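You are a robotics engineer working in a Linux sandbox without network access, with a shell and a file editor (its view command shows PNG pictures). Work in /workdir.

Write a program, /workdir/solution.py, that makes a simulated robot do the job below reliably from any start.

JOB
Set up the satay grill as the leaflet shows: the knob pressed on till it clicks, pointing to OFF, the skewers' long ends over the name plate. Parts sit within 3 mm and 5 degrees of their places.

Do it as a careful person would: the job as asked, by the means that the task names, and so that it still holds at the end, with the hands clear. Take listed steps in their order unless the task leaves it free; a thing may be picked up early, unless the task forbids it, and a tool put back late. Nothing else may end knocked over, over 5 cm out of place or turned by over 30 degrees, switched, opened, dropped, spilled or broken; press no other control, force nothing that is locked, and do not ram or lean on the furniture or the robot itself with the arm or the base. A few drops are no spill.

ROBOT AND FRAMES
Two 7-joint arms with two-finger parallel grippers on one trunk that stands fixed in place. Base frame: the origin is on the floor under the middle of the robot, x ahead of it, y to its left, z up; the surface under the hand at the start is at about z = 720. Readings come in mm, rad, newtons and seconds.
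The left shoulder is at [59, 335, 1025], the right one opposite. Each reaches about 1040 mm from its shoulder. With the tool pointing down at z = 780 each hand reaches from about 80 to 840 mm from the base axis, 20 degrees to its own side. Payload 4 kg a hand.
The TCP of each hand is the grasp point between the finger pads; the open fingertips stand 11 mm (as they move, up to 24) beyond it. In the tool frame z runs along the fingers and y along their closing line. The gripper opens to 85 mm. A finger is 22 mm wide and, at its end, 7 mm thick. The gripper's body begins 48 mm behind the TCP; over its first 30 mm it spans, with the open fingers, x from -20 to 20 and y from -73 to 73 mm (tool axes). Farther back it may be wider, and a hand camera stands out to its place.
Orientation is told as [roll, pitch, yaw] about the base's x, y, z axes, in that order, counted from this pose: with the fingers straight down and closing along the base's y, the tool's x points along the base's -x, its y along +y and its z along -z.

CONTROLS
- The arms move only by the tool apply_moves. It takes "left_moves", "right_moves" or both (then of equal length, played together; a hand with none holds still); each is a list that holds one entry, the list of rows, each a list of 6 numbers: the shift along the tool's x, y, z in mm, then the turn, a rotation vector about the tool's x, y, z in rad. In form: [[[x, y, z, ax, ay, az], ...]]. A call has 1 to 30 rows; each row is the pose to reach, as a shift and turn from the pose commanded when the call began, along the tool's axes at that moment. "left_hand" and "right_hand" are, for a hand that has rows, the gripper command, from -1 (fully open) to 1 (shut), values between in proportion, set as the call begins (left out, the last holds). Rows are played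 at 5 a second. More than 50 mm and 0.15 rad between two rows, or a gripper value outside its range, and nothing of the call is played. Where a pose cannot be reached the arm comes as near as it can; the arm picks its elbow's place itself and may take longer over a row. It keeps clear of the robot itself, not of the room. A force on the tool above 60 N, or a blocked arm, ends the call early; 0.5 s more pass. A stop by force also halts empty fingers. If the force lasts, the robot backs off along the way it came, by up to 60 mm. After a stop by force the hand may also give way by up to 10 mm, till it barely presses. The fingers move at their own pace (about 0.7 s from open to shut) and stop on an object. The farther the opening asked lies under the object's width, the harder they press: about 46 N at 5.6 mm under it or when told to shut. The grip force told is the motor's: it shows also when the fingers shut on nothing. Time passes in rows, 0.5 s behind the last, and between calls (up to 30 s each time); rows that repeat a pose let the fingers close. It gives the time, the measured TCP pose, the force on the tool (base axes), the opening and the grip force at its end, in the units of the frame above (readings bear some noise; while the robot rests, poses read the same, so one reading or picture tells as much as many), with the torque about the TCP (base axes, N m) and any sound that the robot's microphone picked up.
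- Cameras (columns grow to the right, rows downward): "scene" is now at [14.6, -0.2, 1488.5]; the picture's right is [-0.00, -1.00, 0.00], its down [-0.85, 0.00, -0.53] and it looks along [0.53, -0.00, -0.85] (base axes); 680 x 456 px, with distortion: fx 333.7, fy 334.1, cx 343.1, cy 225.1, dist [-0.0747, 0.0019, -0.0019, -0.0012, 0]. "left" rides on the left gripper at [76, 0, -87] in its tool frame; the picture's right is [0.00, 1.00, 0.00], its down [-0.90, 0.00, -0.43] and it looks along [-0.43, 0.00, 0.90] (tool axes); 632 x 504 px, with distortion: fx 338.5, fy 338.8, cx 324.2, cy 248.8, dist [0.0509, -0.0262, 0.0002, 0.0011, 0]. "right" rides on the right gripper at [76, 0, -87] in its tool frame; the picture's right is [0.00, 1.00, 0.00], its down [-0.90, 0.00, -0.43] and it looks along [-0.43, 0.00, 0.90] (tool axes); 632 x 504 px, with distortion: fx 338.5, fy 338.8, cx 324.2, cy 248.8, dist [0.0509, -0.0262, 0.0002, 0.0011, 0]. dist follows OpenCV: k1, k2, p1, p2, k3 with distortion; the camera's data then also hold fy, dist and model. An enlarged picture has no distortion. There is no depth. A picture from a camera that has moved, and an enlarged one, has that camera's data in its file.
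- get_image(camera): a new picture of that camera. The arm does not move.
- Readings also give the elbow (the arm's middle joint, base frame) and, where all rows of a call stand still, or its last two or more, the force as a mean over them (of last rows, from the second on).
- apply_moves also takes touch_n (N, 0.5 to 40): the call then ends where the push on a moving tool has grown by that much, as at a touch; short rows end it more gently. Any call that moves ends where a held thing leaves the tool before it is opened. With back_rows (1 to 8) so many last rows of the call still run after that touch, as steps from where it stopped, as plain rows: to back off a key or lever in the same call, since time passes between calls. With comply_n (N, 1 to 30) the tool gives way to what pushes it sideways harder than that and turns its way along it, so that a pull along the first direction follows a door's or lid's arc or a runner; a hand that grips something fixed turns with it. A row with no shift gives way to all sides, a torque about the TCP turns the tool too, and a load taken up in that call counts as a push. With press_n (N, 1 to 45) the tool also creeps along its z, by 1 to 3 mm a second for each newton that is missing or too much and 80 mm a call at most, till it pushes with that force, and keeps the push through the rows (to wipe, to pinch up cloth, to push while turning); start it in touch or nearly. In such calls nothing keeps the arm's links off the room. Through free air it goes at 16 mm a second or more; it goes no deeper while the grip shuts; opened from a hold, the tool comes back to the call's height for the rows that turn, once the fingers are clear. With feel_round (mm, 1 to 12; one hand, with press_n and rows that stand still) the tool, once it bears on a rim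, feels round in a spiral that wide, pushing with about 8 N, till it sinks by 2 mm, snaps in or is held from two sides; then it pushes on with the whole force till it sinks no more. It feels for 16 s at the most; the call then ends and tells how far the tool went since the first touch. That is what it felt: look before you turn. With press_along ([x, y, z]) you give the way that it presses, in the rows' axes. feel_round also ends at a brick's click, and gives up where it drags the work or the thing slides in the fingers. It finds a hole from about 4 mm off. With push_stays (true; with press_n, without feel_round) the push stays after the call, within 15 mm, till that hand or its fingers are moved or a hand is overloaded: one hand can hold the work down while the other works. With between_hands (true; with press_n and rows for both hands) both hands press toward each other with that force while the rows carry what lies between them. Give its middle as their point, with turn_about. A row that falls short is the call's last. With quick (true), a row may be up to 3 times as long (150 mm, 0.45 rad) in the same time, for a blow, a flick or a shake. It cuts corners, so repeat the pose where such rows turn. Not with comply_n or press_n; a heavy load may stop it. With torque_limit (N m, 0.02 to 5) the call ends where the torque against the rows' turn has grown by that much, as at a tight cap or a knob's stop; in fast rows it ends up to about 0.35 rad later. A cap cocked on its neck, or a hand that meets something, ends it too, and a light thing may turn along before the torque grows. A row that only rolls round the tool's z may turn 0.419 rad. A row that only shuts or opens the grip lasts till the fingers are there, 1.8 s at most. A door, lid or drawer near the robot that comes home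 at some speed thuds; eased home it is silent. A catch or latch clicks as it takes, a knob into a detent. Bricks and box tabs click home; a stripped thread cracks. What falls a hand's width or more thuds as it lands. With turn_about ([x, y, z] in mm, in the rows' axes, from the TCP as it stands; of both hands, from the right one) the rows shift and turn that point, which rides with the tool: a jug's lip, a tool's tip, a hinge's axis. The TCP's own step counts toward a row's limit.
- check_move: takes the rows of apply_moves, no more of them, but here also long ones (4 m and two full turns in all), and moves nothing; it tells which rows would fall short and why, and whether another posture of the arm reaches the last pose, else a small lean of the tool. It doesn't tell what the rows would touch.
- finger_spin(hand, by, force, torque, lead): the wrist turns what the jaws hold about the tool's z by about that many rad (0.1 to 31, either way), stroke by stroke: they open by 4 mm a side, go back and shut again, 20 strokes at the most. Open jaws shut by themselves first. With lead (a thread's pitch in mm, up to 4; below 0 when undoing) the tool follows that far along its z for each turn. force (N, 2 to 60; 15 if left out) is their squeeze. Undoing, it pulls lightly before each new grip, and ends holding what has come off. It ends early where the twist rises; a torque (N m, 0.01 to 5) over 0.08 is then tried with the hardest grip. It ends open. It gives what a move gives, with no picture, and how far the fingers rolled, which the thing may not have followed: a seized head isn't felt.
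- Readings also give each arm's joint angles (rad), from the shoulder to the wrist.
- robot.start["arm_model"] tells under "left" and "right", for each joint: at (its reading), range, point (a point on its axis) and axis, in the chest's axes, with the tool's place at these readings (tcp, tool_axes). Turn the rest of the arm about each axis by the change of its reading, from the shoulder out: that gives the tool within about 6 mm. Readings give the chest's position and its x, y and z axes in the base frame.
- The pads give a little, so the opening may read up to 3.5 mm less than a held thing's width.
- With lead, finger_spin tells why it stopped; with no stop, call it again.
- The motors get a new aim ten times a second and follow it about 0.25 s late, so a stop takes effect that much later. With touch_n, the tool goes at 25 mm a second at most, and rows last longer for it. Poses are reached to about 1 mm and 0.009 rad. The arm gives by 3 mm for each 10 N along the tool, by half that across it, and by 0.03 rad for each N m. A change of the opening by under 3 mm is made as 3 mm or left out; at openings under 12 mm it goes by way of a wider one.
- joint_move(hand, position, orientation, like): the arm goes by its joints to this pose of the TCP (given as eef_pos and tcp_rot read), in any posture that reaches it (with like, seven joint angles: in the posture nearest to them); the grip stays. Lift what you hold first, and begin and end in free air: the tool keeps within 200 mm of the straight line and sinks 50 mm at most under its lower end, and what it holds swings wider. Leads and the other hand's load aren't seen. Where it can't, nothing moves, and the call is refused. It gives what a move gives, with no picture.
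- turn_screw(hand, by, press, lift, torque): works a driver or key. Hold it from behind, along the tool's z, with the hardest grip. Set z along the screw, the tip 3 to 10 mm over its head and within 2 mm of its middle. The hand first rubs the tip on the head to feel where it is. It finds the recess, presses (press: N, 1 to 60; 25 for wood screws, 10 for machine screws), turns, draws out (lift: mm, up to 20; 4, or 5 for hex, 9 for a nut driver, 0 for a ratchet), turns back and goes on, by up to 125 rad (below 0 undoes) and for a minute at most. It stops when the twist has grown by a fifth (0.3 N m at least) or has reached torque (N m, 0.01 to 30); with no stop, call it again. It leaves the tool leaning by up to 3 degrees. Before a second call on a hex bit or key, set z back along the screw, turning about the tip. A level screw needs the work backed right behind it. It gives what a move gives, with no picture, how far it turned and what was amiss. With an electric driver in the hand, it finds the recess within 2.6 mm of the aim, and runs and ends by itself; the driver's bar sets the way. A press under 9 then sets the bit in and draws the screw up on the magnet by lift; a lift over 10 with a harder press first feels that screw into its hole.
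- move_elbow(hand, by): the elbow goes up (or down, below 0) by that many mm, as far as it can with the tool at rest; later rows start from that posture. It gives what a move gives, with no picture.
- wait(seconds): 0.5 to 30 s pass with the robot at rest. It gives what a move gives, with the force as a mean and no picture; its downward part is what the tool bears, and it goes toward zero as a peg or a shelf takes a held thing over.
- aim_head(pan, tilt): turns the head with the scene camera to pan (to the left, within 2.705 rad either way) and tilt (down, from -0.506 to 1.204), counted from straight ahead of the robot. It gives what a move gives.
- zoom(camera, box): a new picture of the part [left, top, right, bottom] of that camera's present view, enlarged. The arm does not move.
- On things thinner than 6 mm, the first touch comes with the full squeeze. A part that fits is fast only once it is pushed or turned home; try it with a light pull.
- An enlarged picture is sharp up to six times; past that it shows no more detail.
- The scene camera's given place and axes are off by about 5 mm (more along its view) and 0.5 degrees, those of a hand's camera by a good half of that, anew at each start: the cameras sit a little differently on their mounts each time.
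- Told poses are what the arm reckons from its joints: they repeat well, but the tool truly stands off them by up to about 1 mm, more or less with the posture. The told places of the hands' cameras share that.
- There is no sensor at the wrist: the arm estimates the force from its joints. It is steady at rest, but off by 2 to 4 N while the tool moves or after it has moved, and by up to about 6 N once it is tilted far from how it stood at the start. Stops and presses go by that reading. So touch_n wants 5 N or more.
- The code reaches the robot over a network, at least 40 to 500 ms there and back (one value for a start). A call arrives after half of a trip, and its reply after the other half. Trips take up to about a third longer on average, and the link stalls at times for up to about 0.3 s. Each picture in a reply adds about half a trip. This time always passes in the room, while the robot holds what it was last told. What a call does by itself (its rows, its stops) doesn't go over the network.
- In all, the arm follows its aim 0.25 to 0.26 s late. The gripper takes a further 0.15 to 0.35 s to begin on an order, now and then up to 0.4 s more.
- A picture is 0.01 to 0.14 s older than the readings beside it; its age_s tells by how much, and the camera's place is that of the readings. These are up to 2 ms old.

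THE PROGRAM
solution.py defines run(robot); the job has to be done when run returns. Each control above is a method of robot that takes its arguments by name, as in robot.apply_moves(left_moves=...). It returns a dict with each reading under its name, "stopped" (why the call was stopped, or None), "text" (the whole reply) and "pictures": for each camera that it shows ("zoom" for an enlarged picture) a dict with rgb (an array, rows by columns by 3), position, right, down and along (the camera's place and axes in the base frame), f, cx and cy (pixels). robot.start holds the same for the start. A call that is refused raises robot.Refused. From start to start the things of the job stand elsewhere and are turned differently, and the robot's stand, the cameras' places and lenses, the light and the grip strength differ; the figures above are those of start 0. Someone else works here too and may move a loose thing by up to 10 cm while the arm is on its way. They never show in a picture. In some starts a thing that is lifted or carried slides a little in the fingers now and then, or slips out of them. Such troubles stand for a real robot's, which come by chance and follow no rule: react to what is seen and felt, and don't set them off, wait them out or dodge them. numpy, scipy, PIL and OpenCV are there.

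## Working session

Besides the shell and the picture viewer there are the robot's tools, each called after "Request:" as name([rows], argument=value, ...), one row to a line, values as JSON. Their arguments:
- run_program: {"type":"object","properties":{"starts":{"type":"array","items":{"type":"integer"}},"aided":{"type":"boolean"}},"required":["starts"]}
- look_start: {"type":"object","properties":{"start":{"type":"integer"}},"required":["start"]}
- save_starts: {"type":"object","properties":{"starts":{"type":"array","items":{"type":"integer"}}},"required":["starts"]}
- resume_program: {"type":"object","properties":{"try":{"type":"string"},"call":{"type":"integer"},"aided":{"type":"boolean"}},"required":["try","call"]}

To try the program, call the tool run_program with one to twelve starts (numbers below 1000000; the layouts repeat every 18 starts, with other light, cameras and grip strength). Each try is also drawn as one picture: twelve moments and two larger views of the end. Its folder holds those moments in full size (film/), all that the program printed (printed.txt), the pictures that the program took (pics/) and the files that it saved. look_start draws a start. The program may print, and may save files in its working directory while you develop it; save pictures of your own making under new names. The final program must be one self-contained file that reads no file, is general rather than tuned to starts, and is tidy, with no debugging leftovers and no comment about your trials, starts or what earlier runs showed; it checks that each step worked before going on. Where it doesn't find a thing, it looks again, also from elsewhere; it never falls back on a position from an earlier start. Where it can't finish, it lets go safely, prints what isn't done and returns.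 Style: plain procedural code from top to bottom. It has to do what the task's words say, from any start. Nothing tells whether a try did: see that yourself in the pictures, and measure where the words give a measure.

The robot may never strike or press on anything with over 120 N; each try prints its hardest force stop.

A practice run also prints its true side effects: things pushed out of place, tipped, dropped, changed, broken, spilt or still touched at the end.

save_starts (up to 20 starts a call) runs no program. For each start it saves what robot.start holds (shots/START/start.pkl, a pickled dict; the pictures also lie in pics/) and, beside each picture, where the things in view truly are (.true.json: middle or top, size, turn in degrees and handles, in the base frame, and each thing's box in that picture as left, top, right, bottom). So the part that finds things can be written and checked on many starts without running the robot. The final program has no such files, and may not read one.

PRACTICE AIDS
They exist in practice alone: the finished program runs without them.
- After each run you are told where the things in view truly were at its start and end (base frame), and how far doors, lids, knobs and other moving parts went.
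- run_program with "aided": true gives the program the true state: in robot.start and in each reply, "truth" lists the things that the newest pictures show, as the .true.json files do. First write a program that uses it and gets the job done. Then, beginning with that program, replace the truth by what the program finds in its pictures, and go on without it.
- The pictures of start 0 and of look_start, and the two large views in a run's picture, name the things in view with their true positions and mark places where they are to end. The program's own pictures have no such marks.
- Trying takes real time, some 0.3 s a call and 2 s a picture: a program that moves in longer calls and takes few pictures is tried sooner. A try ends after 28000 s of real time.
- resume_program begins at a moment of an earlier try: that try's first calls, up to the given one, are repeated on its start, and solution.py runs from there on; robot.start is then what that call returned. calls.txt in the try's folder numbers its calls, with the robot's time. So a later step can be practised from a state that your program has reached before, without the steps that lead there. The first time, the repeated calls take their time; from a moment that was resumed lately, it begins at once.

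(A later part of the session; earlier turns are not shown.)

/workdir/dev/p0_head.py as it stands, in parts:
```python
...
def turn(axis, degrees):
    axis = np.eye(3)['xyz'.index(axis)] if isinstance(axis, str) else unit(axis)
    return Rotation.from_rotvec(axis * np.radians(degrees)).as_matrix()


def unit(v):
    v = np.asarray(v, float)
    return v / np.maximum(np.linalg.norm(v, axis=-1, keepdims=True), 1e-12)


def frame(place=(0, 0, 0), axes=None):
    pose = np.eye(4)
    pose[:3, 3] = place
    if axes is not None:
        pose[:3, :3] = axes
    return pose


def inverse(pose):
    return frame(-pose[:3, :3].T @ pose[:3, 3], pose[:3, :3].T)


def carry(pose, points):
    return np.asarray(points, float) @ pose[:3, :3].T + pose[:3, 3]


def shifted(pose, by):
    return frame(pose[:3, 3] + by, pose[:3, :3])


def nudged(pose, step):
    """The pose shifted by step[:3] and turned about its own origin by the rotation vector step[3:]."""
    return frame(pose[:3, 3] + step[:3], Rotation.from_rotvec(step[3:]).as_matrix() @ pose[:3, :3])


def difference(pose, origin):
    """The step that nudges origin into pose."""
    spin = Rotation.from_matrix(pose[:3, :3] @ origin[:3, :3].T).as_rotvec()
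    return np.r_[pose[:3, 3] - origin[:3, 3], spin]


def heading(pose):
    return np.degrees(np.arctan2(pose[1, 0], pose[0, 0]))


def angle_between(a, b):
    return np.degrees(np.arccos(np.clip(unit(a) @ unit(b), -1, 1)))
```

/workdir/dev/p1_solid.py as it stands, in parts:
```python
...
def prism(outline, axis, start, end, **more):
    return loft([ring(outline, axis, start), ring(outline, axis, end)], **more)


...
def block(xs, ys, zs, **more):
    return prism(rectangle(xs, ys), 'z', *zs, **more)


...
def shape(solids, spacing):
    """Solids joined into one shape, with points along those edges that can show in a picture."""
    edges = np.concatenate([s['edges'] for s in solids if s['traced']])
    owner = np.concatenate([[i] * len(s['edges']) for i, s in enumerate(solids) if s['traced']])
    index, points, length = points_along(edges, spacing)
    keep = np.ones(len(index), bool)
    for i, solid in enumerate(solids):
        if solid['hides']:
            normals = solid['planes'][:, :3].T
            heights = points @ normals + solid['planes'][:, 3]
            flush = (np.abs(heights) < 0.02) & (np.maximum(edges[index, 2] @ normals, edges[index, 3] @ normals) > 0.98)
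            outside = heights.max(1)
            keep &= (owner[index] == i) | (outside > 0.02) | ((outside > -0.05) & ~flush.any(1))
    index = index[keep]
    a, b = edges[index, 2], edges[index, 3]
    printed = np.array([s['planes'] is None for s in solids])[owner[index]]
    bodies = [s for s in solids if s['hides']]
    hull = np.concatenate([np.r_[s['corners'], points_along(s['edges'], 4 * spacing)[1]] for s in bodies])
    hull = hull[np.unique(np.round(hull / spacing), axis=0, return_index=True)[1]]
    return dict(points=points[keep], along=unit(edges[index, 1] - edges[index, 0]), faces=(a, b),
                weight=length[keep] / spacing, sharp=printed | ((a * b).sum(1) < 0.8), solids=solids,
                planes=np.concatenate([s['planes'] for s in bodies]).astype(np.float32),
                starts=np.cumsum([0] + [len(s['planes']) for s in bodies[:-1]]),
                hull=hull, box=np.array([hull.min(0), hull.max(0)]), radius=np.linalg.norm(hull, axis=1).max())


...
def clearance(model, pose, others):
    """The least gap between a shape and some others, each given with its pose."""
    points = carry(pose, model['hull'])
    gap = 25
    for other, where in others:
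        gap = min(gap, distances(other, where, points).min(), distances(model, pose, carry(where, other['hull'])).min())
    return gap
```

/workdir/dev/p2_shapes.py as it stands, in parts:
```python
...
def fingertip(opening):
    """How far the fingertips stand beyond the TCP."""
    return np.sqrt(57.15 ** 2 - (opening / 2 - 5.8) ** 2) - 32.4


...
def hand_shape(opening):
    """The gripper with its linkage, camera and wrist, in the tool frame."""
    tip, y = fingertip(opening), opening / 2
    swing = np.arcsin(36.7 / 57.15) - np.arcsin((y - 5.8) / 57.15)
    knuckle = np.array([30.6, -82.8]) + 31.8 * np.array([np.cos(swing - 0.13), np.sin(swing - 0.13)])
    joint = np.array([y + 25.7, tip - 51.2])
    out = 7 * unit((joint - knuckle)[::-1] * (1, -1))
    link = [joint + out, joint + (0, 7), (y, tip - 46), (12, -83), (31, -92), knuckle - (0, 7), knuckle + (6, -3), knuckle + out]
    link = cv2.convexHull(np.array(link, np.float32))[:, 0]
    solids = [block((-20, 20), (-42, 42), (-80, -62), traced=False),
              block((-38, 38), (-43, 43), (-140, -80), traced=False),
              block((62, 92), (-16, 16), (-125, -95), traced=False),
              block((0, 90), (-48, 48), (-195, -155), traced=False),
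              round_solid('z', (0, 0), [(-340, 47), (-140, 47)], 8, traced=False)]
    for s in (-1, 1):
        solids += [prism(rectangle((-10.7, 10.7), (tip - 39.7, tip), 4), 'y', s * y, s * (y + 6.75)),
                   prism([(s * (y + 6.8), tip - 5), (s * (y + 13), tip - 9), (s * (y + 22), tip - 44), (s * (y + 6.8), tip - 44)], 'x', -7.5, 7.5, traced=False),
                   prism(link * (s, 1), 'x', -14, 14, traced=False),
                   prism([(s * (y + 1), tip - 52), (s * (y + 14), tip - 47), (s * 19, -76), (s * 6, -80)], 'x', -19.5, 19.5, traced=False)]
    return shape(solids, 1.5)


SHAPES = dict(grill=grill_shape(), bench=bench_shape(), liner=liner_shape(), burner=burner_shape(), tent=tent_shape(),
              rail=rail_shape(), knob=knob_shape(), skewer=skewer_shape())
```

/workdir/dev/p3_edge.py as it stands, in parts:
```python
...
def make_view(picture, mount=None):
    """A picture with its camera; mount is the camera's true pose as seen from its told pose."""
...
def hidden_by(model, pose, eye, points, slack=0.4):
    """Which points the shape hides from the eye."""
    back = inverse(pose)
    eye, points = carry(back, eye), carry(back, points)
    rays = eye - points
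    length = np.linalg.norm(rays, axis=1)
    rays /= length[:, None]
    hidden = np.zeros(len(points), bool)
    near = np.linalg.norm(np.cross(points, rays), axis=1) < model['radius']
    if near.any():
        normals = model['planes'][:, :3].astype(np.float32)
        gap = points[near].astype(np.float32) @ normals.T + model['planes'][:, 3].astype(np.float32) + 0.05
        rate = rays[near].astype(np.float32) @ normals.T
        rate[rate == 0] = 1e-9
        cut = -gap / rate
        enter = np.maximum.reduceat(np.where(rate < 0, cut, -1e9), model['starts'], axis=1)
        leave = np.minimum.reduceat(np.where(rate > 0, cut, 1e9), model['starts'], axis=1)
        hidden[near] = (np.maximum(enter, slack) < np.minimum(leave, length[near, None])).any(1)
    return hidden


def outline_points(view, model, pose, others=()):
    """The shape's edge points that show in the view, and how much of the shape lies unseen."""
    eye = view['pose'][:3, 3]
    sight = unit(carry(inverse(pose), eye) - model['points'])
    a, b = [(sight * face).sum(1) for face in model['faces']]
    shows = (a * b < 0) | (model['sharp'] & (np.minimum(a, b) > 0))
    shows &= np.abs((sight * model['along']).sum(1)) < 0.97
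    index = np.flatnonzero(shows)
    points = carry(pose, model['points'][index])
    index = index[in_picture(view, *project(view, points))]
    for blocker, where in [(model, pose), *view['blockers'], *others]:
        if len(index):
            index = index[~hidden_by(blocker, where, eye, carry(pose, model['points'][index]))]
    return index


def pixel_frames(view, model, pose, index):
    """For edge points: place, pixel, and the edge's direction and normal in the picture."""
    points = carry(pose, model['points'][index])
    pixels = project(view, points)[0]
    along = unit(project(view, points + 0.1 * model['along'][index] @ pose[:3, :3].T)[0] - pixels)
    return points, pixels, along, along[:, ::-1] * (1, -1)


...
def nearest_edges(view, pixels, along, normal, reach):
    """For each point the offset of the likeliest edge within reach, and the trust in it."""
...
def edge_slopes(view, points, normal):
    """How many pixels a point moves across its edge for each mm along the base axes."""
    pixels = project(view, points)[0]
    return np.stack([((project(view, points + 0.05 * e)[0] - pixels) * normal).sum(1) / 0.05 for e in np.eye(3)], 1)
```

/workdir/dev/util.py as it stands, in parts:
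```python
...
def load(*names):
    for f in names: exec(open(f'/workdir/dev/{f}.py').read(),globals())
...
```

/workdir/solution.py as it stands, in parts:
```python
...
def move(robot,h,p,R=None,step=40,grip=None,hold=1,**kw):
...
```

View /workdir/pics/m.png

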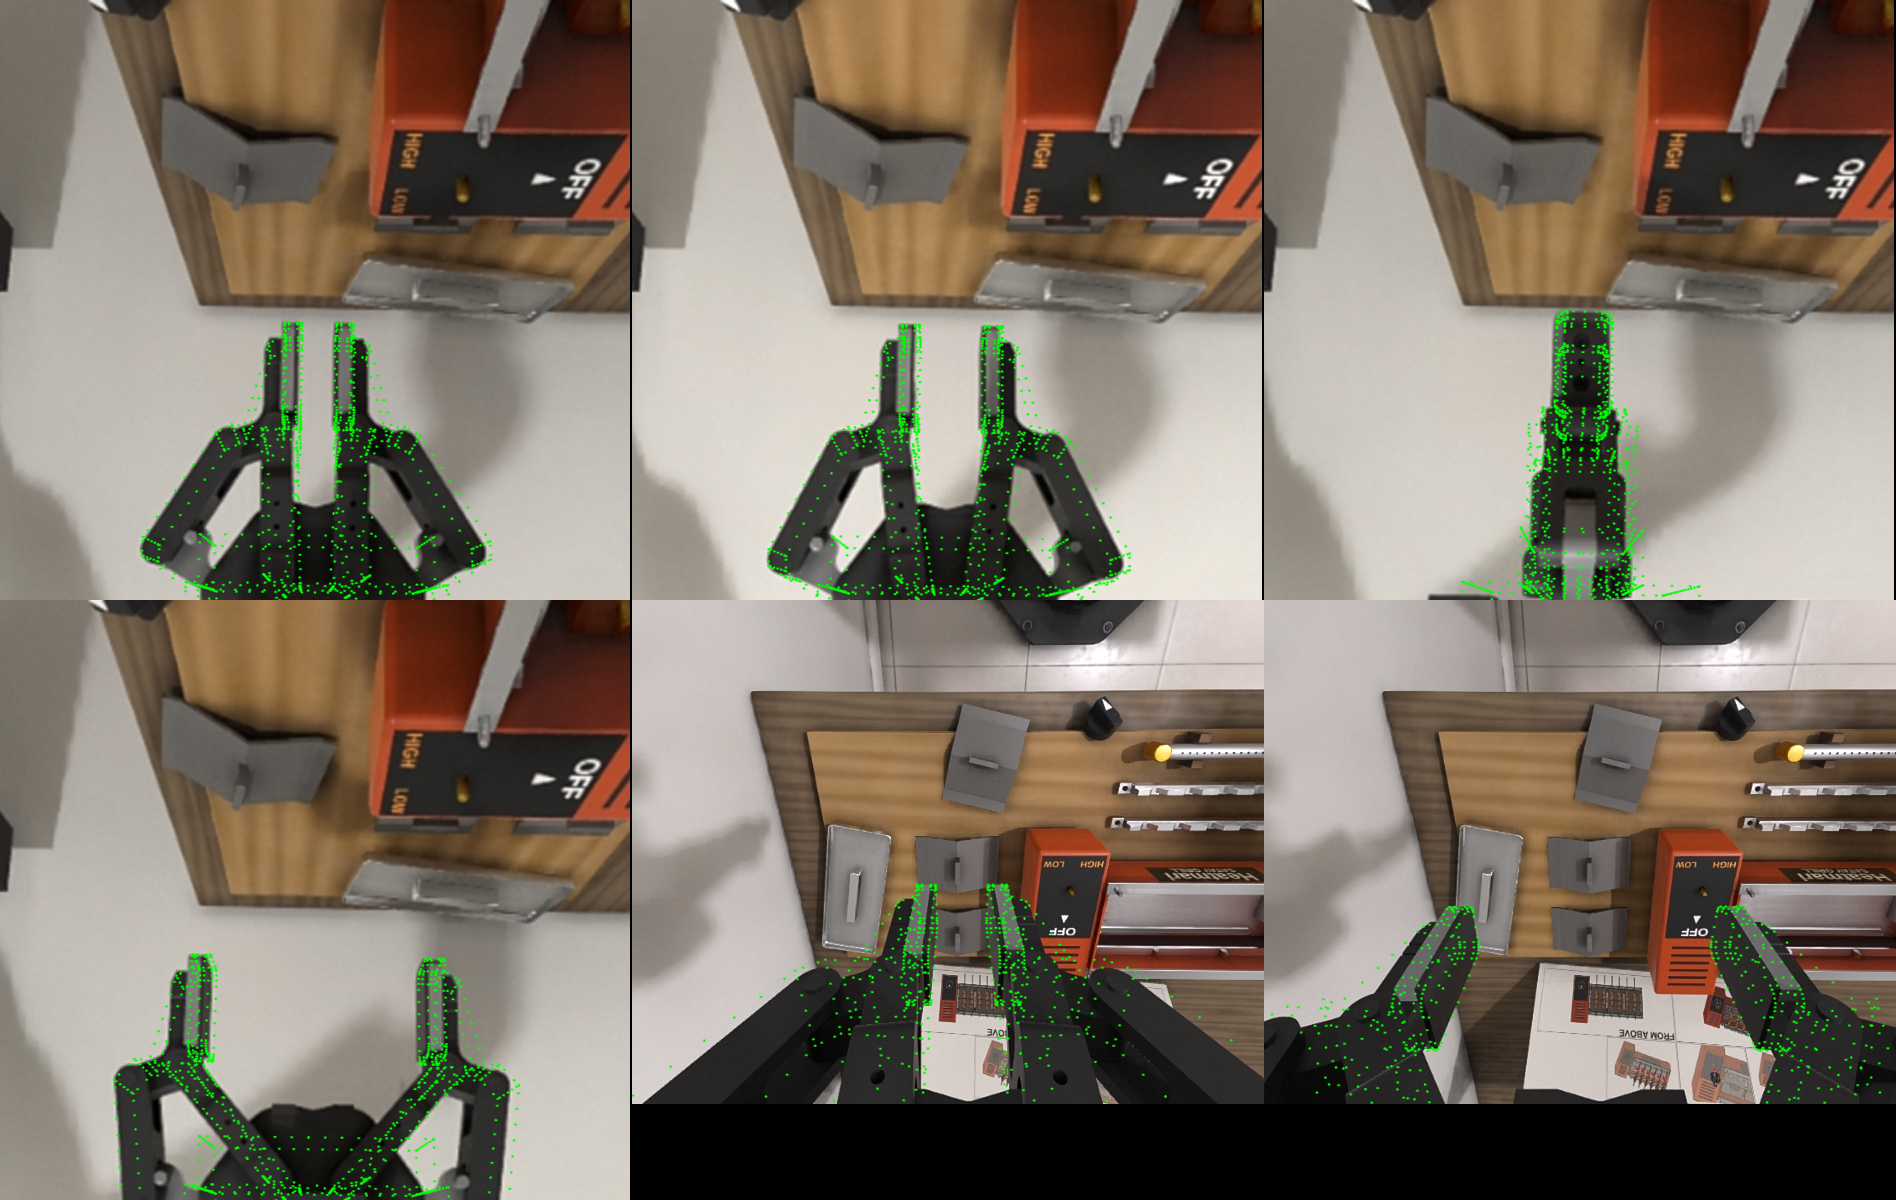

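```bash
cd /workdir; export OMP_NUM_THREADS=1 OPENBLAS_NUM_THREADS=1; python3 - <<'E'
s=open('dev/p2_shapes.py').read()
s=s.replace("""    solids = [block((-20, 20), (-42, 42), (-80, -62), traced=False),
              block((-38, 38), (-43, 43), (-140, -80), traced=False),
              block((62, 92), (-16, 16), (-125, -95), traced=False),""","""    solids = [prism([(-20, -48), (20, -48), (40, -80), (-40, -80)], 'x', -15, 15, traced=False),
              block((-38, 38), (-43, 43), (-140, -80), traced=False),
              block((62, 94), (-16, 16), (-120, -80), traced=False),""")
s=s.replace("(s * (y + 6.8), tip - 5), (s * (y + 13), tip - 9), (s * (y + 22), tip - 44)","(s * (y + 6.8), tip - 6), (s * (y + 12.5), tip - 8), (s * (y + 14.5), tip - 44)")
s=s.replace("'x', -14, 14, traced","'x', -13, 13, traced")
open('dev/p2_shapes.py','w').write(s)
s=open('dev/p3_edge.py').read()
s=s.replace("""        normals = model['planes'][:, :3].astype(np.float32)
        gap = points[near].astype(np.float32) @ normals.T + model['planes'][:, 3].astype(np.float32) + 0.05
        rate = rays[near].astype(np.float32) @ normals.T
""","""        normals = model['planes'][:, :3].T
        gap = points[near].astype(np.float32) @ normals + model['planes'][:, 3] + 0.05
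        rate = rays[near].astype(np.float32) @ normals
""").replace("np.minimum(leave, length[near, None])","np.minimum(leave, length[near, None] - 30)")
s=s.replace('''"""The shape's edge points that show in the view, and how much of the shape lies unseen."""''','''"""The shape's edge points that show in the view."""''')
s+='''

def read_edges(view, model, pose, index, reach):
    """The picture's edges near the shape's (within reach mm): the points, their slopes, misses and weights."""
    points, pixels, along, normal = pixel_frames(view, model, pose, index)
    slopes = edge_slopes(view, points, normal)
    scale = np.linalg.norm(slopes, axis=1)
    reach = max(1.2, reach * np.median(scale))
    miss, trust = nearest_edges(view, pixels, along, normal, reach)
    share = np.minimum(model['length'][index] * scale / 6, 1)
    return points, slopes, miss, 4 * share * trust / (1 + (2 * miss / reach) ** 2) ** 2


def refine(views, model, pose, doubt, reaches, others=(), expected=None):
    """Pull a pose onto the pictures' edges. The doubt (mm, degrees; in the shape's axes) ties it to the expected one."""
    expected = pose if expected is None else expected
    axes = np.kron(np.eye(2), expected[:3, :3])
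    tie = axes @ np.diag(np.r_[doubt[:3], np.radians(doubt[3:])] ** -2.0) @ axes.T
    for step, reach in enumerate(reaches):
        if step % 3 == 0:
            shown = [outline_points(view, model, pose, others) for view in views]
        stiffness, pull = tie.copy(), tie @ difference(expected, pose)
        for view, index in zip(views, shown):
            if len(index) > 3:
                points, slopes, miss, weight = read_edges(view, model, pose, index, reach)
                rows = np.c_[slopes, np.cross(points - pose[:3, 3], slopes)]
                stiffness += rows.T @ (rows * weight[:, None])
                pull += rows.T @ (weight * miss)
        pose = nudged(pose, np.linalg.solve(stiffness, pull))
    return pose


def agreement(views, model, pose, others=()):
    """The share of the shape's visible edges that the pictures bear out, and their length in mm."""
    found = total = 0
    for view in views:
        index = outline_points(view, model, pose, others)
        if len(index) > 3:
            miss, trust = nearest_edges(view, *pixel_frames(view, model, pose, index)[1:], 2)
            found += model['length'][index] @ (trust * np.exp(-(miss / 1.1) ** 2))
            total += model['length'][index].sum()
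    return found / max(total, 1), total
'''
open('dev/p3_edge.py','w').write(s)
s=open('dev/p1_solid.py').read()
s=s.replace("weight=length[keep] / spacing","length=length[keep]")
open('dev/p1_solid.py','w').write(s)
E
cat > dev/p5_motion.py <<'E'


# ---------------------------------------------------------------- moving the arms

WORLD = {}
DOWN = np.diag([-1.0, 1, -1])
CAMERA_PLACE = np.array([76.0, 0, -87])
CAMERA_AXIS = unit([-0.43, 0, 0.90])
OPEN = 85


def ask(control, **arguments):
    reply = getattr(WORLD['robot'], control)(**arguments)
    WORLD['readings'].update(reply)
    return reply


def reading(hand, name):
    return np.array(WORLD['readings'][f'{hand}_{name}'], float)


def tool_pose(hand):
    return frame(reading(hand, 'eef_pos'), Rotation.from_euler('xyz', reading(hand, 'tcp_rot')).as_matrix() @ DOWN)


def gripper(opening):
    return hand_shape(int(round(float(opening))))


def measure_arms(start):
    """Each arm's shoulder, the distance from TCP to wrist, and the farthest that the wrist gets from the shoulder."""
    chest = frame(start['chest position'], np.transpose(start['chest axes']))
    arms = {}
    for hand, arm in start['arm_model'].items():
        points = carry(chest, arm['point'] + [arm['tcp']])
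        upper, fore, tool = np.linalg.norm(np.diff(points[1::2], axis=0), axis=1)
        arms[hand] = dict(shoulder=np.r_[points[0, :2], points[1, 2]], tool=tool, span=upper + fore)
    return arms


def wrist_offset(hand, pose):
    arm = WORLD['arms'][hand]
    return carry(pose, (0, 0, -arm['tool'])) - arm['shoulder']


def spare_reach(hand, pose):
    return WORLD['arms'][hand]['span'] - np.linalg.norm(wrist_offset(hand, pose))


def coordinates(hand, pose, near=0):
    """A tool pose as place, yaw and lean (rad), and the wrist's twist from the middle of its range."""
    up = -pose[:3, 2]
    lean = unit([-up[1], up[0], 0]) * np.arccos(np.clip(up[2], -1, 1))
    upright = Rotation.from_rotvec(-lean).as_matrix() @ pose[:3, :3] @ DOWN
    x, y = wrist_offset(hand, pose)[:2]
    middle = np.arctan2(y, x) + np.pi
    twist = (np.radians(heading(upright)) - middle - near + np.pi) % (2 * np.pi) - np.pi + near
    return np.r_[pose[:3, 3], middle + twist, lean[:2]], np.degrees(twist)


def present_coordinates(hand):
    last_joint = reading(hand, 'joint angles')[6]
    return coordinates(hand, tool_pose(hand), last_joint if hand == 'right' else -last_joint)[0]


def pose_at(point):
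    return frame(point[:3], (Rotation.from_rotvec([*point[4:], 0]) * Rotation.from_rotvec([0, 0, point[3]])).as_matrix() @ DOWN)


def play(hand, poses, opening=None, **options):
    """Run the tool through the poses, one a row; ends early if the robot stops."""
    if opening is not None:
        options[f'{hand}_hand'] = float(np.clip(1 - 2 * opening / OPEN, -1, 1))
    base = tool_pose(hand)
    for first in range(0, len(poses), 30):
        steps = [inverse(base) @ pose for pose in poses[first:first + 30]]
        rows = [np.r_[step[:3, 3], Rotation.from_matrix(step[:3, :3]).as_rotvec()].tolist() for step in steps]
        reply = ask('apply_moves', **{f'{hand}_moves': [rows]}, **options)
        base = base @ steps[-1]
        if reply['stopped'] or np.linalg.norm(tool_pose(hand)[:3, 3] - base[:3, 3]) > 12:
            break
    return reply


def glide(hand, points, pace=40, opening=None, dwell=1):
    """Move through the points (see coordinates), easing in and out at each; pace is in mm a row."""
    poses, here = [], present_coordinates(hand)
    for there in points:
        rows = max(np.linalg.norm(there[:3] - here[:3]) / pace, np.linalg.norm(there[3:] - here[3:]) / 0.14)
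        count = int(np.ceil(rows)) + 2
        speeds = np.minimum(np.minimum(np.arange(count) + 1, np.arange(count)[::-1] + 0.5) / 2, 1)
        poses += [pose_at(here + part * (there - here)) for part in np.cumsum(speeds) / speeds.sum()]
        here = there
    return play(hand, poses + poses[-1:] * dwell, opening)


def step_to(hand, pose, pace=20, opening=None, dwell=1):
    """A short straight move."""
    here = present_coordinates(hand)
    there = coordinates(hand, pose)[0]
    there[3] = here[3] + (there[3] - here[3] + np.pi) % (2 * np.pi) - np.pi
    return glide(hand, [there], pace, opening, dwell)


def settle(hand, pose):
    """Take up what the last move fell short of the pose."""
    for _ in range(2):
        miss = difference(pose, tool_pose(hand))
        if np.linalg.norm(miss[:3]) > 0.3 or np.linalg.norm(miss[3:]) > 0.0025:
            play(hand, [nudged(tool_pose(hand), miss * part) for part in (0.5, 1, 1)])


def creep(hand, by, pace=3, force=9):
    """Move straight and slowly, ending at a touch; returns how many mm short it ended."""
    start, length = tool_pose(hand), np.linalg.norm(by)
    count = int(np.clip(np.ceil(length / pace), 1, 29))
    play(hand, [shifted(start, np.multiply(by, k / count)) for k in [*range(1, count + 1), count]], touch_n=force)
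    return length - (tool_pose(hand)[:3, 3] - start[:3, 3]) @ unit(by)


def set_opening(hand, opening):
    play(hand, [tool_pose(hand)] * 5, opening)
    return reading(hand, 'grip_width')


def obstacles(but=None):
    """Everything that stands on the bench, as shapes with poses."""
    return [(SHAPES['bench'], WORLD['bench'])] + things(but)


def things(but=None):
    parts = [part for part in WORLD['parts'] if part is not but and part['pose'] is not None]
    return [(SHAPES['grill'], WORLD['grill'])] + [(SHAPES[part['kind']], part['pose']) for part in parts]


def keep_elbow_in(hand):
    """Raise an elbow that has swung out towards the end of the bench."""
    if abs(carry(inverse(WORLD['bench']), reading(hand, 'elbow'))[1]) > 415 and hand == 'right':
        ask('move_elbow', hand=hand, by=60)


def route(hand, goal, opening, load=None):
    """The lowest clear way to a tool pose: up, across (turning evenly, late or early) and down."""
    here, there = present_coordinates(hand), coordinates(hand, goal)[0]
    around = obstacles(load)

    def gap_at(point):
        pose = pose_at(point)
        gap = clearance(gripper(opening), pose, around)
        if load:
            gap = min(gap, clearance(SHAPES[load['kind']], pose @ load['held'], around))
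        return min(gap, spare_reach(hand, pose) + 12)

    def gap_along(a, b, enough):
        least = 25
        for part in np.linspace(0, 1, 2 + int(np.linalg.norm((b - a) * (1, 1, 1, 130, 200, 200)) / 22)):
            least = min(least, gap_at(a + part * (b - a)))
            if least < enough:
                break
        return least

    wanted = min(16, gap_at(here) - 1, gap_at(there) - 1)
    if gap_along(here, there, wanted) >= max(wanted, 5):
        return [there]
    middle = carry(WORLD['bench'], (-130, 0, 0))
    best, best_gap = None, -np.inf
    for level in max(here[2], there[2]) + np.array([0, 15, 30, 50, 75, 105, 140]):
        over_here, over_there = np.r_[here[:2], level, here[3:]], np.r_[there[:2], level, there[3:]]
        ends = min(gap_along(here, over_here, -np.inf), gap_along(over_there, there, -np.inf)) - wanted + 16
        late, early = np.r_[(over_here[:3] + over_there[:3]) / 2, here[3:]], np.r_[(over_here[:3] + over_there[:3]) / 2, there[3:]]
        inward = [np.r_[middle[0], late[1], level, point[3:]] for point in (here, there)]
        for between in ([], [late], [early], inward):
            way = [over_here, *between, over_there]
            gap = ends
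            for a, b in zip(way, way[1:]):
                gap = min(gap, gap_along(a, b, best_gap))
            if gap > best_gap + 0.5:
                best, best_gap = way + [there], gap
            if best_gap >= 15:
                break
        if best_gap >= 15:
            break
    return [point for point, last in zip(best, [here] + best) if np.abs(point - last).max() > 0.01]


def travel(hand, goal, opening=None, load=None):
    """Bring the tool to a pose through free air; tells whether it got there."""
    wide = max(reading(hand, 'grip_width'), opening or 0)
    reply = glide(hand, route(hand, goal, wide, load), 30 if load else 45, opening)
    if not reply['stopped']:
        keep_elbow_in(hand)
    miss = difference(goal, tool_pose(hand))
    return not reply['stopped'] and np.linalg.norm(miss[:3]) < 8 and np.linalg.norm(miss[3:]) < 0.06


def look(hand):
    """A picture from the hand's camera, with the hand itself marked as in the way."""
    view = make_view(ask('get_image', camera=hand)['pictures'][hand], WORLD['mounts'][hand])
    view.update(tool=tool_pose(hand), opening=reading(hand, 'grip_width'))
    view['blockers'] = [(gripper(view['opening']), view['tool'])]
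    return view


def viewpoint(hand, target, distance, axes):
    """A reachable, clear tool pose near the given orientation from which the camera looks at the target."""
    inward = np.cross((0, 0, 1), WORLD['arms'][hand]['shoulder'] - target)
    best, best_cost = None, np.inf
    for farther in (0, 30, 60, 100):
        for lean in (0, 8, 16, 24, 32, 42):
            leaning = turn(inward, lean) @ axes
            pose = frame(target - leaning @ (CAMERA_PLACE + (distance + farther) * CAMERA_AXIS), leaning)
            cost = farther / 3 + lean + 10 * max(0, 15 - spare_reach(hand, pose))
            if cost < best_cost:
                cost += 10 * max(0, 16 - clearance(gripper(OPEN), pose, obstacles()))
                if cost < best_cost:
                    best, best_cost = pose, cost
    return best
E
cat > dev/p6_calib.py <<'E'


# ---------------------------------------------------------------- the grill's place and the cameras' mounts

def fit_mount(views, grill, grill_doubt, fingers=True):
    """Fit a camera's mount error and the level grill's pose to the edges of the grill and the fingers."""
    mount, expected = np.eye(4), grill
    doubt = np.r_[[3] * 3, [0.006] * 3, [grill_doubt] * 3, 1e-5, 1e-5, grill_doubt / 200]
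    for step, reach in enumerate((5, 4, 3, 2.5, 2, 1.5, 1, 1, 0.7, 0.7, 0.5, 0.5)):
        for view in views:
            view['pose'] = view['told'] @ mount
        if step % 3 == 0:
            shown = [(view, SHAPES['grill'], outline_points(view, SHAPES['grill'], grill)) for view in views]
            shown += [(view, model, outline_points(dict(view, blockers=[]), model, view['tool']))
                      for view in views for model, _ in view['blockers'] if fingers]
        stiffness = np.diag(doubt ** -2.0)
        pull = stiffness @ np.r_[difference(np.eye(4), mount), difference(expected, grill)]
        for view, model, index in shown:
            if len(index) > 3:
                on_grill = model is SHAPES['grill']
                points, slopes, miss, weight = read_edges(view, model, grill if on_grill else view['tool'], index, reach)
                axes = view['told'][:3, :3]
                rows = np.c_[-slopes @ axes, -np.cross(points - view['pose'][:3, 3], slopes) @ axes,
                             slopes * on_grill, np.cross(points - grill[:3, 3], slopes) * on_grill]
                stiffness += rows.T @ (rows * weight[:, None])
                pull += rows.T @ (weight * miss)
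        change = np.linalg.solve(stiffness, pull)
        mount, grill = nudged(mount, change[:6]), nudged(grill, change[6:])
    for view in views:
        view['pose'] = view['told'] @ mount
    return mount, grill


def calibrate(hand, yaws, grill_doubt):
    """Look at the grill from several sides, to learn its pose and how the hand's camera sits."""
    views = []
    for yaw in yaws:
        axes = WORLD['grill'][:3, :3] @ turn('z', yaw) @ DOWN
        travel(hand, viewpoint(hand, carry(WORLD['grill'], (-10, -40, 70)), 290, axes), OPEN)
        views.append(look(hand))
    WORLD['mounts'][hand], grill = fit_mount(views, WORLD['grill'], grill_doubt)
    return grill, views
E
cat > dev/p7_plan.py <<'E'


# ---------------------------------------------------------------- planning grasps

# width: between the pads; floor: the fingertips' lowest level; spots: places along x, with their costs;
# round: any roll about x holds; distance: from which the part is looked at; stations: heights over its seat to check at.
KINDS = dict(
    liner=dict(hand='right', width=12, floor=6, spots={0: 0, 20: 6, -20: 6}, round=False, distance=220, stations=(78,)),
    burner=dict(hand='right', width=16, floor=-7, spots={20: 0, 0: 4, 40: 5, -20: 12}, round=True, distance=230, stations=(60, 18)),
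    tent=dict(hand='right', width=6, floor=18.5, spots={0: 0}, round=False, distance=190, stations=(38,)),
    rail=dict(hand='right', width=10, floor=4, spots={0: 0, 25: 8, -25: 8}, round=False, distance=230, stations=(20,)),
    knob=dict(hand='right', width=12, floor=14.5, spots={0: 0}, round=False, distance=170, stations=(19,)),
    skewer=dict(hand='left', width=3.5, floor=-4.5, spots={83: 0, 95: 6}, round=True, distance=210, stations=(22,)))


def seats():
    """The parts in the leaflet's order, each with its pose in the grill frame."""
    across, back = turn('z', -90), turn('z', 180)
    return ([('liner', frame((0, 0, 20), across)), ('burner', frame((0, 0, 50), across))]
            + [('tent', frame((0, y, 58), across)) for y in (84, 0, -84)]
            + [('rail', frame((x, 0, 85), across)) for x in (62, -62)]
            + [('knob', frame((-60, -172.2, 80.5)))]
            + [('skewer', frame((0, y, 102.75), back)) for y in (-95, -57, -19, 19, 57, 95)])


def twins(kind, pose):
    """The poses in which the part looks and fits the same."""
    return [pose, pose @ frame(axes=turn('z', 180))] if kind in ('liner', 'tent', 'rail') else [pose]


def grip_pose(kind, spot, side, lean, roll):
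    """The tool's pose in the part's frame: its camera towards side * x, leaning about the closing line, rolled about x."""
    about = KINDS[kind]
    axes = turn('y', lean) @ turn('z', 90 + 90 * side) @ DOWN
    centre = 0 if about['round'] else about['floor'] + 6
    tips = (spot, 0, about['floor'] - centre + 7 * abs(np.sin(np.radians(lean))))
    return frame((0, 0, centre), turn('x', roll)) @ frame(tips, axes) @ frame((0, 0, -fingertip(about['width'])))


def strain(hand, pose, rise):
    """A cost for tool poses near the end of the arm's reach or the wrist's range."""
    spare = min(spare_reach(hand, pose), spare_reach(hand, shifted(pose, (0, 0, rise))))
    twist = abs(coordinates(hand, pose)[1])
    return 0.5 * max(0, 30 - spare) + 20 * max(0, 10 - spare) + 0.04 * twist + 0.4 * max(0, twist - 135) + 3 * max(0, twist - 160)


def crowding(gap):
    return 1.5 * max(0, 5 - gap) + 30 * max(0, 1.5 - gap)


def plan_grasp(part, goal):
    """The best way to take the part so that it can be set down at the goal, or None."""
    kind, about = part['kind'], KINDS[part['kind']]
    hand, around = about['hand'], obstacles(part)
    options = []
    for spot, side, lean, roll in itertools.product(about['spots'], (1, -1), (0, 10, -10, 20, -20, 30, -30), (0, 8, -8, 16, -16, 24, -24)):
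        take = part['pose'] @ grip_pose(kind, spot, side, lean, roll)
        grip = grip_pose(kind, spot, side, lean, roll if about['round'] else 0)
        cost = about['spots'][spot] + 0.5 * abs(lean) + (0.3 if about['round'] else 0.8) * abs(roll) + strain(hand, take, 40)
        cost += {'burner': 10, 'knob': 15, 'skewer': 60}.get(kind, 0) * (side != (-1 if kind == 'skewer' else 1))
        for end in twins(kind, goal):
            options.append((cost + strain(hand, end @ grip, about['stations'][0]), take, grip, end))
    best, best_cost = None, 150
    for cost, take, grip, end in sorted(options, key=lambda option: option[0]):
        if cost >= best_cost:
            break
        for margin in (11, 7):
            opening = about['width'] + margin
            total = cost + (11 - margin) + crowding(min(clearance(gripper(opening), take @ frame((0, 0, -back)), around) for back in (0, 12)))
            if total < best_cost:
                total += crowding(clearance(gripper(about['width'] + 8), end @ grip, around))
            if total < best_cost:
                best, best_cost = dict(take=take, grip=grip, goal=end, opening=opening, cost=total), total
    return best
E
sed -i '1a import itertools' dev/p0_head.py
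cat > dev/x_flow1.py <<'E'

import pickle,time
LOG=[];TRUTH={}
NAMES={'drip liner':'liner','burner tube':'burner','flame tent':'tent','notched rail':'rail','grill knob':'knob','satay skewer':'skewer','grill body':'grill'}
_ask=ask
def ask(control,**a):
    r=_ask(control,**a)
    extra=[l for l in r['text'].split('\n') if not l.startswith(('t:','left_','right_','chest','head pan'))]
    if control=='apply_moves':
        h='left' if 'left_moves' in a else 'right'
        print(f"   [{r['t']:.1f}] {h} n={len(a[h+'_moves'][0])} { {k:(round(v,2) if isinstance(v,float) else v) for k,v in a.items() if not k.endswith('moves')} } pos",r[h+'_eef_pos'],'rot',r[h+'_tcp_rot'],'F',r[h+'_wrist_force'],'w',r[h+'_grip_width'],r[h+'_grasp_force'],'elb',r[h+'_elbow'][1],'j7',r[h+'_joint angles'][6],r['stopped'] or '',extra or '')
    elif control!='get_image': print('   ',control,a,extra,r.get('right_elbow'))
    if r.get('pictures'):
        for c,p in r['pictures'].items():
            LOG.append(dict(p,cam=a.get('camera',c),st={k:v for k,v in WORLD['readings'].items() if k not in('pictures','text','truth','arm_model')},truth=r.get('truth'),tag=WORLD.get('tag',''),
              parts=[dict(q) for q in WORLD['parts']],grill=WORLD.get('grill'),mounts=dict(WORLD['mounts'])))
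    return r
def truth_pose(t):
    k=NAMES[t['name']];off=dict(liner=(0,0,-9),burner=(-.5,0,3),tent=(0,0,-16),rail=(0,0,-13),knob=(0,0,-14),skewer=(-20.5,0,0),grill=(0,40,-49))[k]
    return frame(t['centre'],turn('z',t['yaw']+dict(skewer=-90,grill=90,knob=90).get(k,0)))@frame(off)
def truths(kind,src=None):
    T=src or WORLD['readings']['truth']
    if isinstance(T,dict): T=T['things']
    return [t for t in T if NAMES.get(t['name'])==kind]
def fmt(p): return f"{p[:3,3].round(1)} yaw {heading(p):.2f} tilt {angle_between(p[:3,2],(0,0,1)):.1f}"
def fd(d): return f"{d[:3].round(2)} {np.degrees(d[3:]).round(2)}"
def local(p,o): return difference(inverse(o)@p,np.eye(4))
def do_part(kind,seat):
    about=KINDS[kind];hand=about['hand'];model=SHAPES[kind]
    loose=[p for p in WORLD['parts'] if p['kind']==kind and not p.get('done')]
    part=min(loose,key=lambda p:p['pose'][0,3]);part['done']=True
    goal=WORLD['grill']@seat
    print('==',kind,fmt(part['pose']))
    for k in range(3):
        plan=plan_grasp(part,goal)
        if not plan: print('NO PLAN');return
        WORLD['tag']=kind+' look'
        travel(hand,viewpoint(hand,carry(part['pose'],model['box'].mean(0)),about['distance'],plan['take'][:3,:3]),OPEN)
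        v=look(hand)
        ts=[t for t in truths(kind) if not any(p is not part and np.linalg.norm(p['pose'][:2,3]-truth_pose(t)[:2,3])<15 for p in WORLD['parts'] if p['kind']==kind)]
        if not ts: print('NOT SEEN');return
        t=min(ts,key=lambda t:np.linalg.norm(truth_pose(t)[:3,3]-part['pose'][:3,3]));print('truth',t)
        moved=np.linalg.norm(truth_pose(t)[:2,3]-part['pose'][:2,3]);part['pose']=truth_pose(t)
        if moved<10: break
        print('MOVED',moved)
    p=refine([v],model,part['pose'],(3,3,.3,.2,.2,2) if not t['tilt'] else (5,5,5,15,15,5),(2,1.5,1,.7,.5,.5) if not t['tilt'] else (8,8,6,6,4,4,3,3,2,2,1,1,.5),things(part))
    print('seen',fmt(p),agreement([v],model,p,things(part)));part['pose']=p
    plan=plan_grasp(part,goal)
    if not plan: print('NO PLAN');return
    print('plan',round(plan['cost'],1),fd(difference(plan['take'],frame(axes=DOWN))),plan['opening'])
    over=plan['take']@frame((0,0,-32))
    set_opening(hand,plan['opening'])
    travel(hand,over,plan['opening']);settle(hand,over)
    print('short',creep(hand,plan['take'][:3,3]-tool_pose(hand)[:3,3],4))
    w=set_opening(hand,0)
    part['held']=inverse(plan['grip'])
    step_to(hand,shifted(tool_pose(hand),(0,0,20)),10)
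    def in_hand(v):
        e=v['tool']@part['held']
        p=refine([v],model,e,(3,.4,3,3 if kind=='burner' else .5,3,.5),(3,3,2,1.5,1,.7,.5,.5),things(part))
        print('in hand',fd(local(p,v['tool']@inverse(plan['grip']))),agreement([v],model,p,things(part)),'est centre',carry(p,model['box'].mean(0)).round(1),[(t['centre'],t['yaw'],t['tilt']) for t in truths(kind) if np.linalg.norm(t['centre']-p[:3,3])<45])
        part['held']=inverse(v['tool'])@p
        return p
    WORLD['tag']=kind+' lifted'
    in_hand(look(hand))
    for i,hgt in enumerate(about['stations']):
        tgt=shifted(plan['goal'],(0,0,hgt))@inverse(part['held'])
        if i==0: travel(hand,tgt,load=part)
        else: step_to(hand,tgt,10)
        settle(hand,tgt)
        if reading(hand,'grip_width')<about['width']-4: print('LOST',reading(hand,'grip_width'));WORLD['tag']='lost';set_opening(hand,85);look(hand);part['pose']=frame((0,0,0));return
        WORLD['tag']=kind+' station'
        v=look(hand);p=in_hand(v);part['pose']=p
        g=refine([v],SHAPES['grill'],WORLD['grill'],(2,2,.5,.05,.05,.3),(2,1.5,1,.7,.5,.5),things()[1:])
        print('grill',fd(local(g,WORLD['grill'])),agreement([v],SHAPES['grill'],g,things()[1:]))
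        end=g@inverse(WORLD['grill'])@plan['goal']
        tgt=shifted(end,(0,0,hgt))@inverse(part['held']);settle(hand,tgt)
    if kind=='knob':
        print('short',creep(hand,(0,0,-hgt),2))
        for f in(20,45):
            r=play(hand,[tool_pose(hand)]*8,press_n=f)
            print('knob at',fd(local(tool_pose(hand)@part['held'],end)))
    else: print('short',creep(hand,(0,0,-hgt-.5),3))
    print('at',fd(local(tool_pose(hand)@part['held'],end)))
    set_opening(hand,about['width']+9)
    part['pose']=end
    step_to(hand,shifted(tool_pose(hand),(0,0,hgt+15)),15)
    WORLD['tag']=kind+' check'
    travel(hand,viewpoint(hand,carry(end,model['box'].mean(0)),about['distance'],tool_pose(hand)[:3,:3]),OPEN)
    v=look(hand);p=refine([v],model,end,(3,3,3,3,3,3),(2,1.5,1,.7,.5,.5),things(part))
    print('RESULT',kind,fd(local(p,end)),agreement([v],model,p,things(part)),[(t['centre'],t['yaw'],t['tilt']) for t in truths(kind) if np.linalg.norm(t['centre']-p[:3,3])<30])
def park(hand):
    s=1 if hand=='left' else -1
    travel(hand,frame((330,s*350 if s>0 else -300,1000),turn('z',s*90)@DOWN),OPEN)
def run(robot):
    np.set_printoptions(suppress=True)
    WORLD.update(robot=robot,readings=dict(robot.start),arms=measure_arms(robot.start),mounts=dict(left=np.eye(4),right=np.eye(4)),parts=[])
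    print(WORLD['arms'])
    T0=robot.start['truth']
    b=truths('burner')[0]['centre'];WORLD['grill']=WORLD['bench']=frame((b[0]+196,b[1]-34.3,735))
    for k in KINDS:
        for t in truths(k): WORLD['parts'].append(dict(kind=k,pose=truth_pose(t)))
    print(len(WORLD['parts']))
    try:
        park('left')
        WORLD['tag']='cal'
        g,vs=calibrate('right',(-90,-180,-270),10);print('grill',fmt(g),fd(difference(WORLD['mounts']['right'],np.eye(4))),agreement(vs,SHAPES['grill'],g));WORLD['grill']=WORLD['bench']=g
        for kind,seat in seats():
            if kind=='skewer' and 'lcal' not in WORLD:
                park('right');WORLD['tag']='cal'
                g,vs=calibrate('left',(90,180,270),2);WORLD['lcal']=1;print('grill',fmt(g),fd(difference(WORLD['mounts']['left'],np.eye(4))),agreement(vs,SHAPES['grill'],g))
            t=time.process_time();do_part(kind,seat);print('cpu',round(time.process_time()-t,1))
        park('left')
    finally: pickle.dump(LOG,open('log.pkl','wb'))
E
cat dev/p0_head.py dev/p1_solid.py dev/p2_shapes.py dev/p3_edge.py dev/p5_motion.py dev/p6_calib.py dev/p7_plan.py dev/x_flow1.py > solution.py; python3 -c "import solution"
```

```text
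(no output)
```

Request:
run_program(starts=[5], aided=true)

```text
start 5: the program ran to its end; ended at 582 s after 312 calls; force stops 0; side effects: none; picture: runs/006_start5/film.png
truly, at the start (base frame, mm): drip liner middle [535.0, -425.0, 744.0], turned 0.0 degrees; burner tube middle [389.0, 30.0, 756.0], turned -90.0 degrees; flame tent middle [425.0, -301.0, 751.0], turned 0.0 degrees; flame tent middle [535.0, -301.0, 751.0], turned 0.0 degrees; flame tent middle [645.0, -301.0, 751.0], turned 0.0 degrees; notched rail middle [476.0, 20.0, 748.0], turned -90.0 degrees; notched rail middle [433.0, 20.0, 748.0], turned -90.0 degrees; satay skewer middle [410.0, 300.0, 748.0], turned 0.0 degrees; satay skewer middle [460.0, 300.0, 748.0], turned 0.0 degrees; satay skewer middle [510.0, 300.0, 748.0], turned 0.0 degrees; satay skewer middle [560.0, 300.0, 748.0], turned 0.0 degrees; satay skewer middle [610.0, 300.0, 748.0], turned 0.0 degrees; satay skewer middle [660.0, 300.0, 748.0], turned 0.0 degrees; grill knob middle [372.0, -185.0, 749.0], turned -168.0 degrees; grill body middle [585.0, -44.0, 784.0], turned -90.0 degrees; grill board middle [535.0, -30.0, 739.0], turned -90.0 degrees
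truly, at the end (base frame, mm): drip liner middle [585.0, -4.0, 764.0], turned 90.0 degrees; burner tube middle [586.0, -5.0, 782.0], turned -90.0 degrees; flame tent middle [587.0, 80.0, 822.0], turned 90.0 degrees; flame tent middle [478.0, -331.0, 751.0], turned 1.0 degrees; flame tent middle [584.0, -89.0, 809.0], turned 90.0 degrees; notched rail middle [524.0, -6.0, 840.0], turned -91.0 degrees; notched rail middle [647.0, -6.0, 835.0], turned -90.0 degrees; satay skewer middle [571.0, -102.0, 839.0], turned -90.0 degrees; satay skewer middle [569.0, -63.0, 840.0], turned -91.0 degrees; satay skewer middle [568.0, -25.0, 842.0], turned -91.0 degrees; satay skewer middle [568.0, 13.0, 843.0], turned -92.0 degrees; satay skewer middle [570.0, 51.0, 845.0], turned -91.0 degrees; satay skewer middle [570.0, 89.0, 849.0], turned -91.0 degrees; grill knob middle [513.0, -174.0, 836.0], turned -99.0 degrees; leaf platter middle [535.0, 301.0, 737.0], turned -90.0 degrees; grill body middle [585.0, -44.0, 784.0], turned -90.0 degrees
  [567.4] left n=3 {} pos [507.1, 91.4, 883.7] rot [0.007, -0.034, 3.119] F [0.6, -0.4, -0.2] w 2.9 55.4 elb 249.0 j7 -0.562  ["left joints allow a turn about the tool's z of: [4.363, -3.316]"]
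in hand [ 0.5   1.27 -1.48] [-0.03  3.56 -0.74] (np.float64(0.5507678872171036), np.float64(92.57433038193554)) est centre [569.4  88.8 858.8] [([570.0, 51.0, 847.0], -91.0, 2), ([570.0, 90.0, 861.0], -92.0, 2)]
grill [-0.37 -0.35  0.34] [-0.01 -0.    0.66] (np.float64(0.2889893201283742), np.float64(738.3533359640057))
   [568.8] left n=3 {} pos [506.8, 90.1, 886.8] rot [-0.004, -0.061, -3.138] F [0.4, -0.6, -0.8] w 2.9 56.3 elb 246.0 j7 -0.581  ["left joints allow a turn about the tool's z of: [4.363, -3.316]"]
   [570.0] left n=3 {} pos [506.2, 89.9, 886.1] rot [-0.004, -0.061, -3.138] F [-0.3, -0.4, -0.2] w 2.9 55.3 elb 246.0 j7 -0.581  ["left joints allow a turn about the tool's z of: [4.363, -3.316]"]
   [572.4] left n=9 {'touch_n': 9} pos [506.3, 89.4, 869.7] rot [0.007, -0.049, 3.136] F [-0.3, -1.1, 2.1] w 2.9 55.4 elb 244.8 j7 -0.574 stopped in row 9 (left hand): the force on the tool changed by as much as was asked; the commanded pose now lies on the row's line, as far along as the tool got ["left joints allow a turn about the tool's z of: [4.363, -3.316]", "stopped in row 9 (left hand): the force on the tool changed by as much as was asked; the commanded pose now lies on the row's line, as far along as the tool got"]
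short 6.100000000000023
at [-0.28  1.52  6.31] [ 0.38  0.75 -0.29]
   [574.4] left n=5 {'left_hand': 0.71} pos [506.4, 89.4, 869.7] rot [0.007, -0.049, 3.136] F [-0.1, -1.2, 1.3] w 12.8 0.1 elb 244.8 j7 -0.574  ["left joints allow a turn about the tool's z of: [4.363, -3.316]"]
   [576.2] left n=6 {} pos [506.4, 89.4, 906.8] rot [0.007, -0.049, 3.136] F [-1.0, -0.9, -1.1] w 12.8 0.0 elb 250.8 j7 -0.565  ["left joints allow a turn about the tool's z of: [4.363, -3.316]"]
   [577.8] left n=5 {'left_hand': -1.0} pos [587.4, 90.3, 939.3] rot [0.009, -0.047, 3.135] F [0.4, -2.6, 0.5] w 85.1 0.0 elb 243.9 j7 -0.483  ["left joints allow a turn about the tool's z of: [4.014, -2.967]"]
RESULT skewer [ 0.91  0.63 -0.92] [-0.11 -0.68  0.43] (np.float64(0.6900943035743042), np.float64(214.77698070085174)) [([570.0, 89.0, 849.0], -91.0, 5)]
cpu 1.4
   [581.8] left n=15 {'left_hand': -1.0} pos [329.8, 349.5, 1000.8] rot [0.0, 0.002, 1.571] F [1.1, -0.3, -0.7] w 85.1 0.1 elb 329.0 j7 1.67  ["left joints allow a turn about the tool's z of: [1.396, -4.712]"]
```

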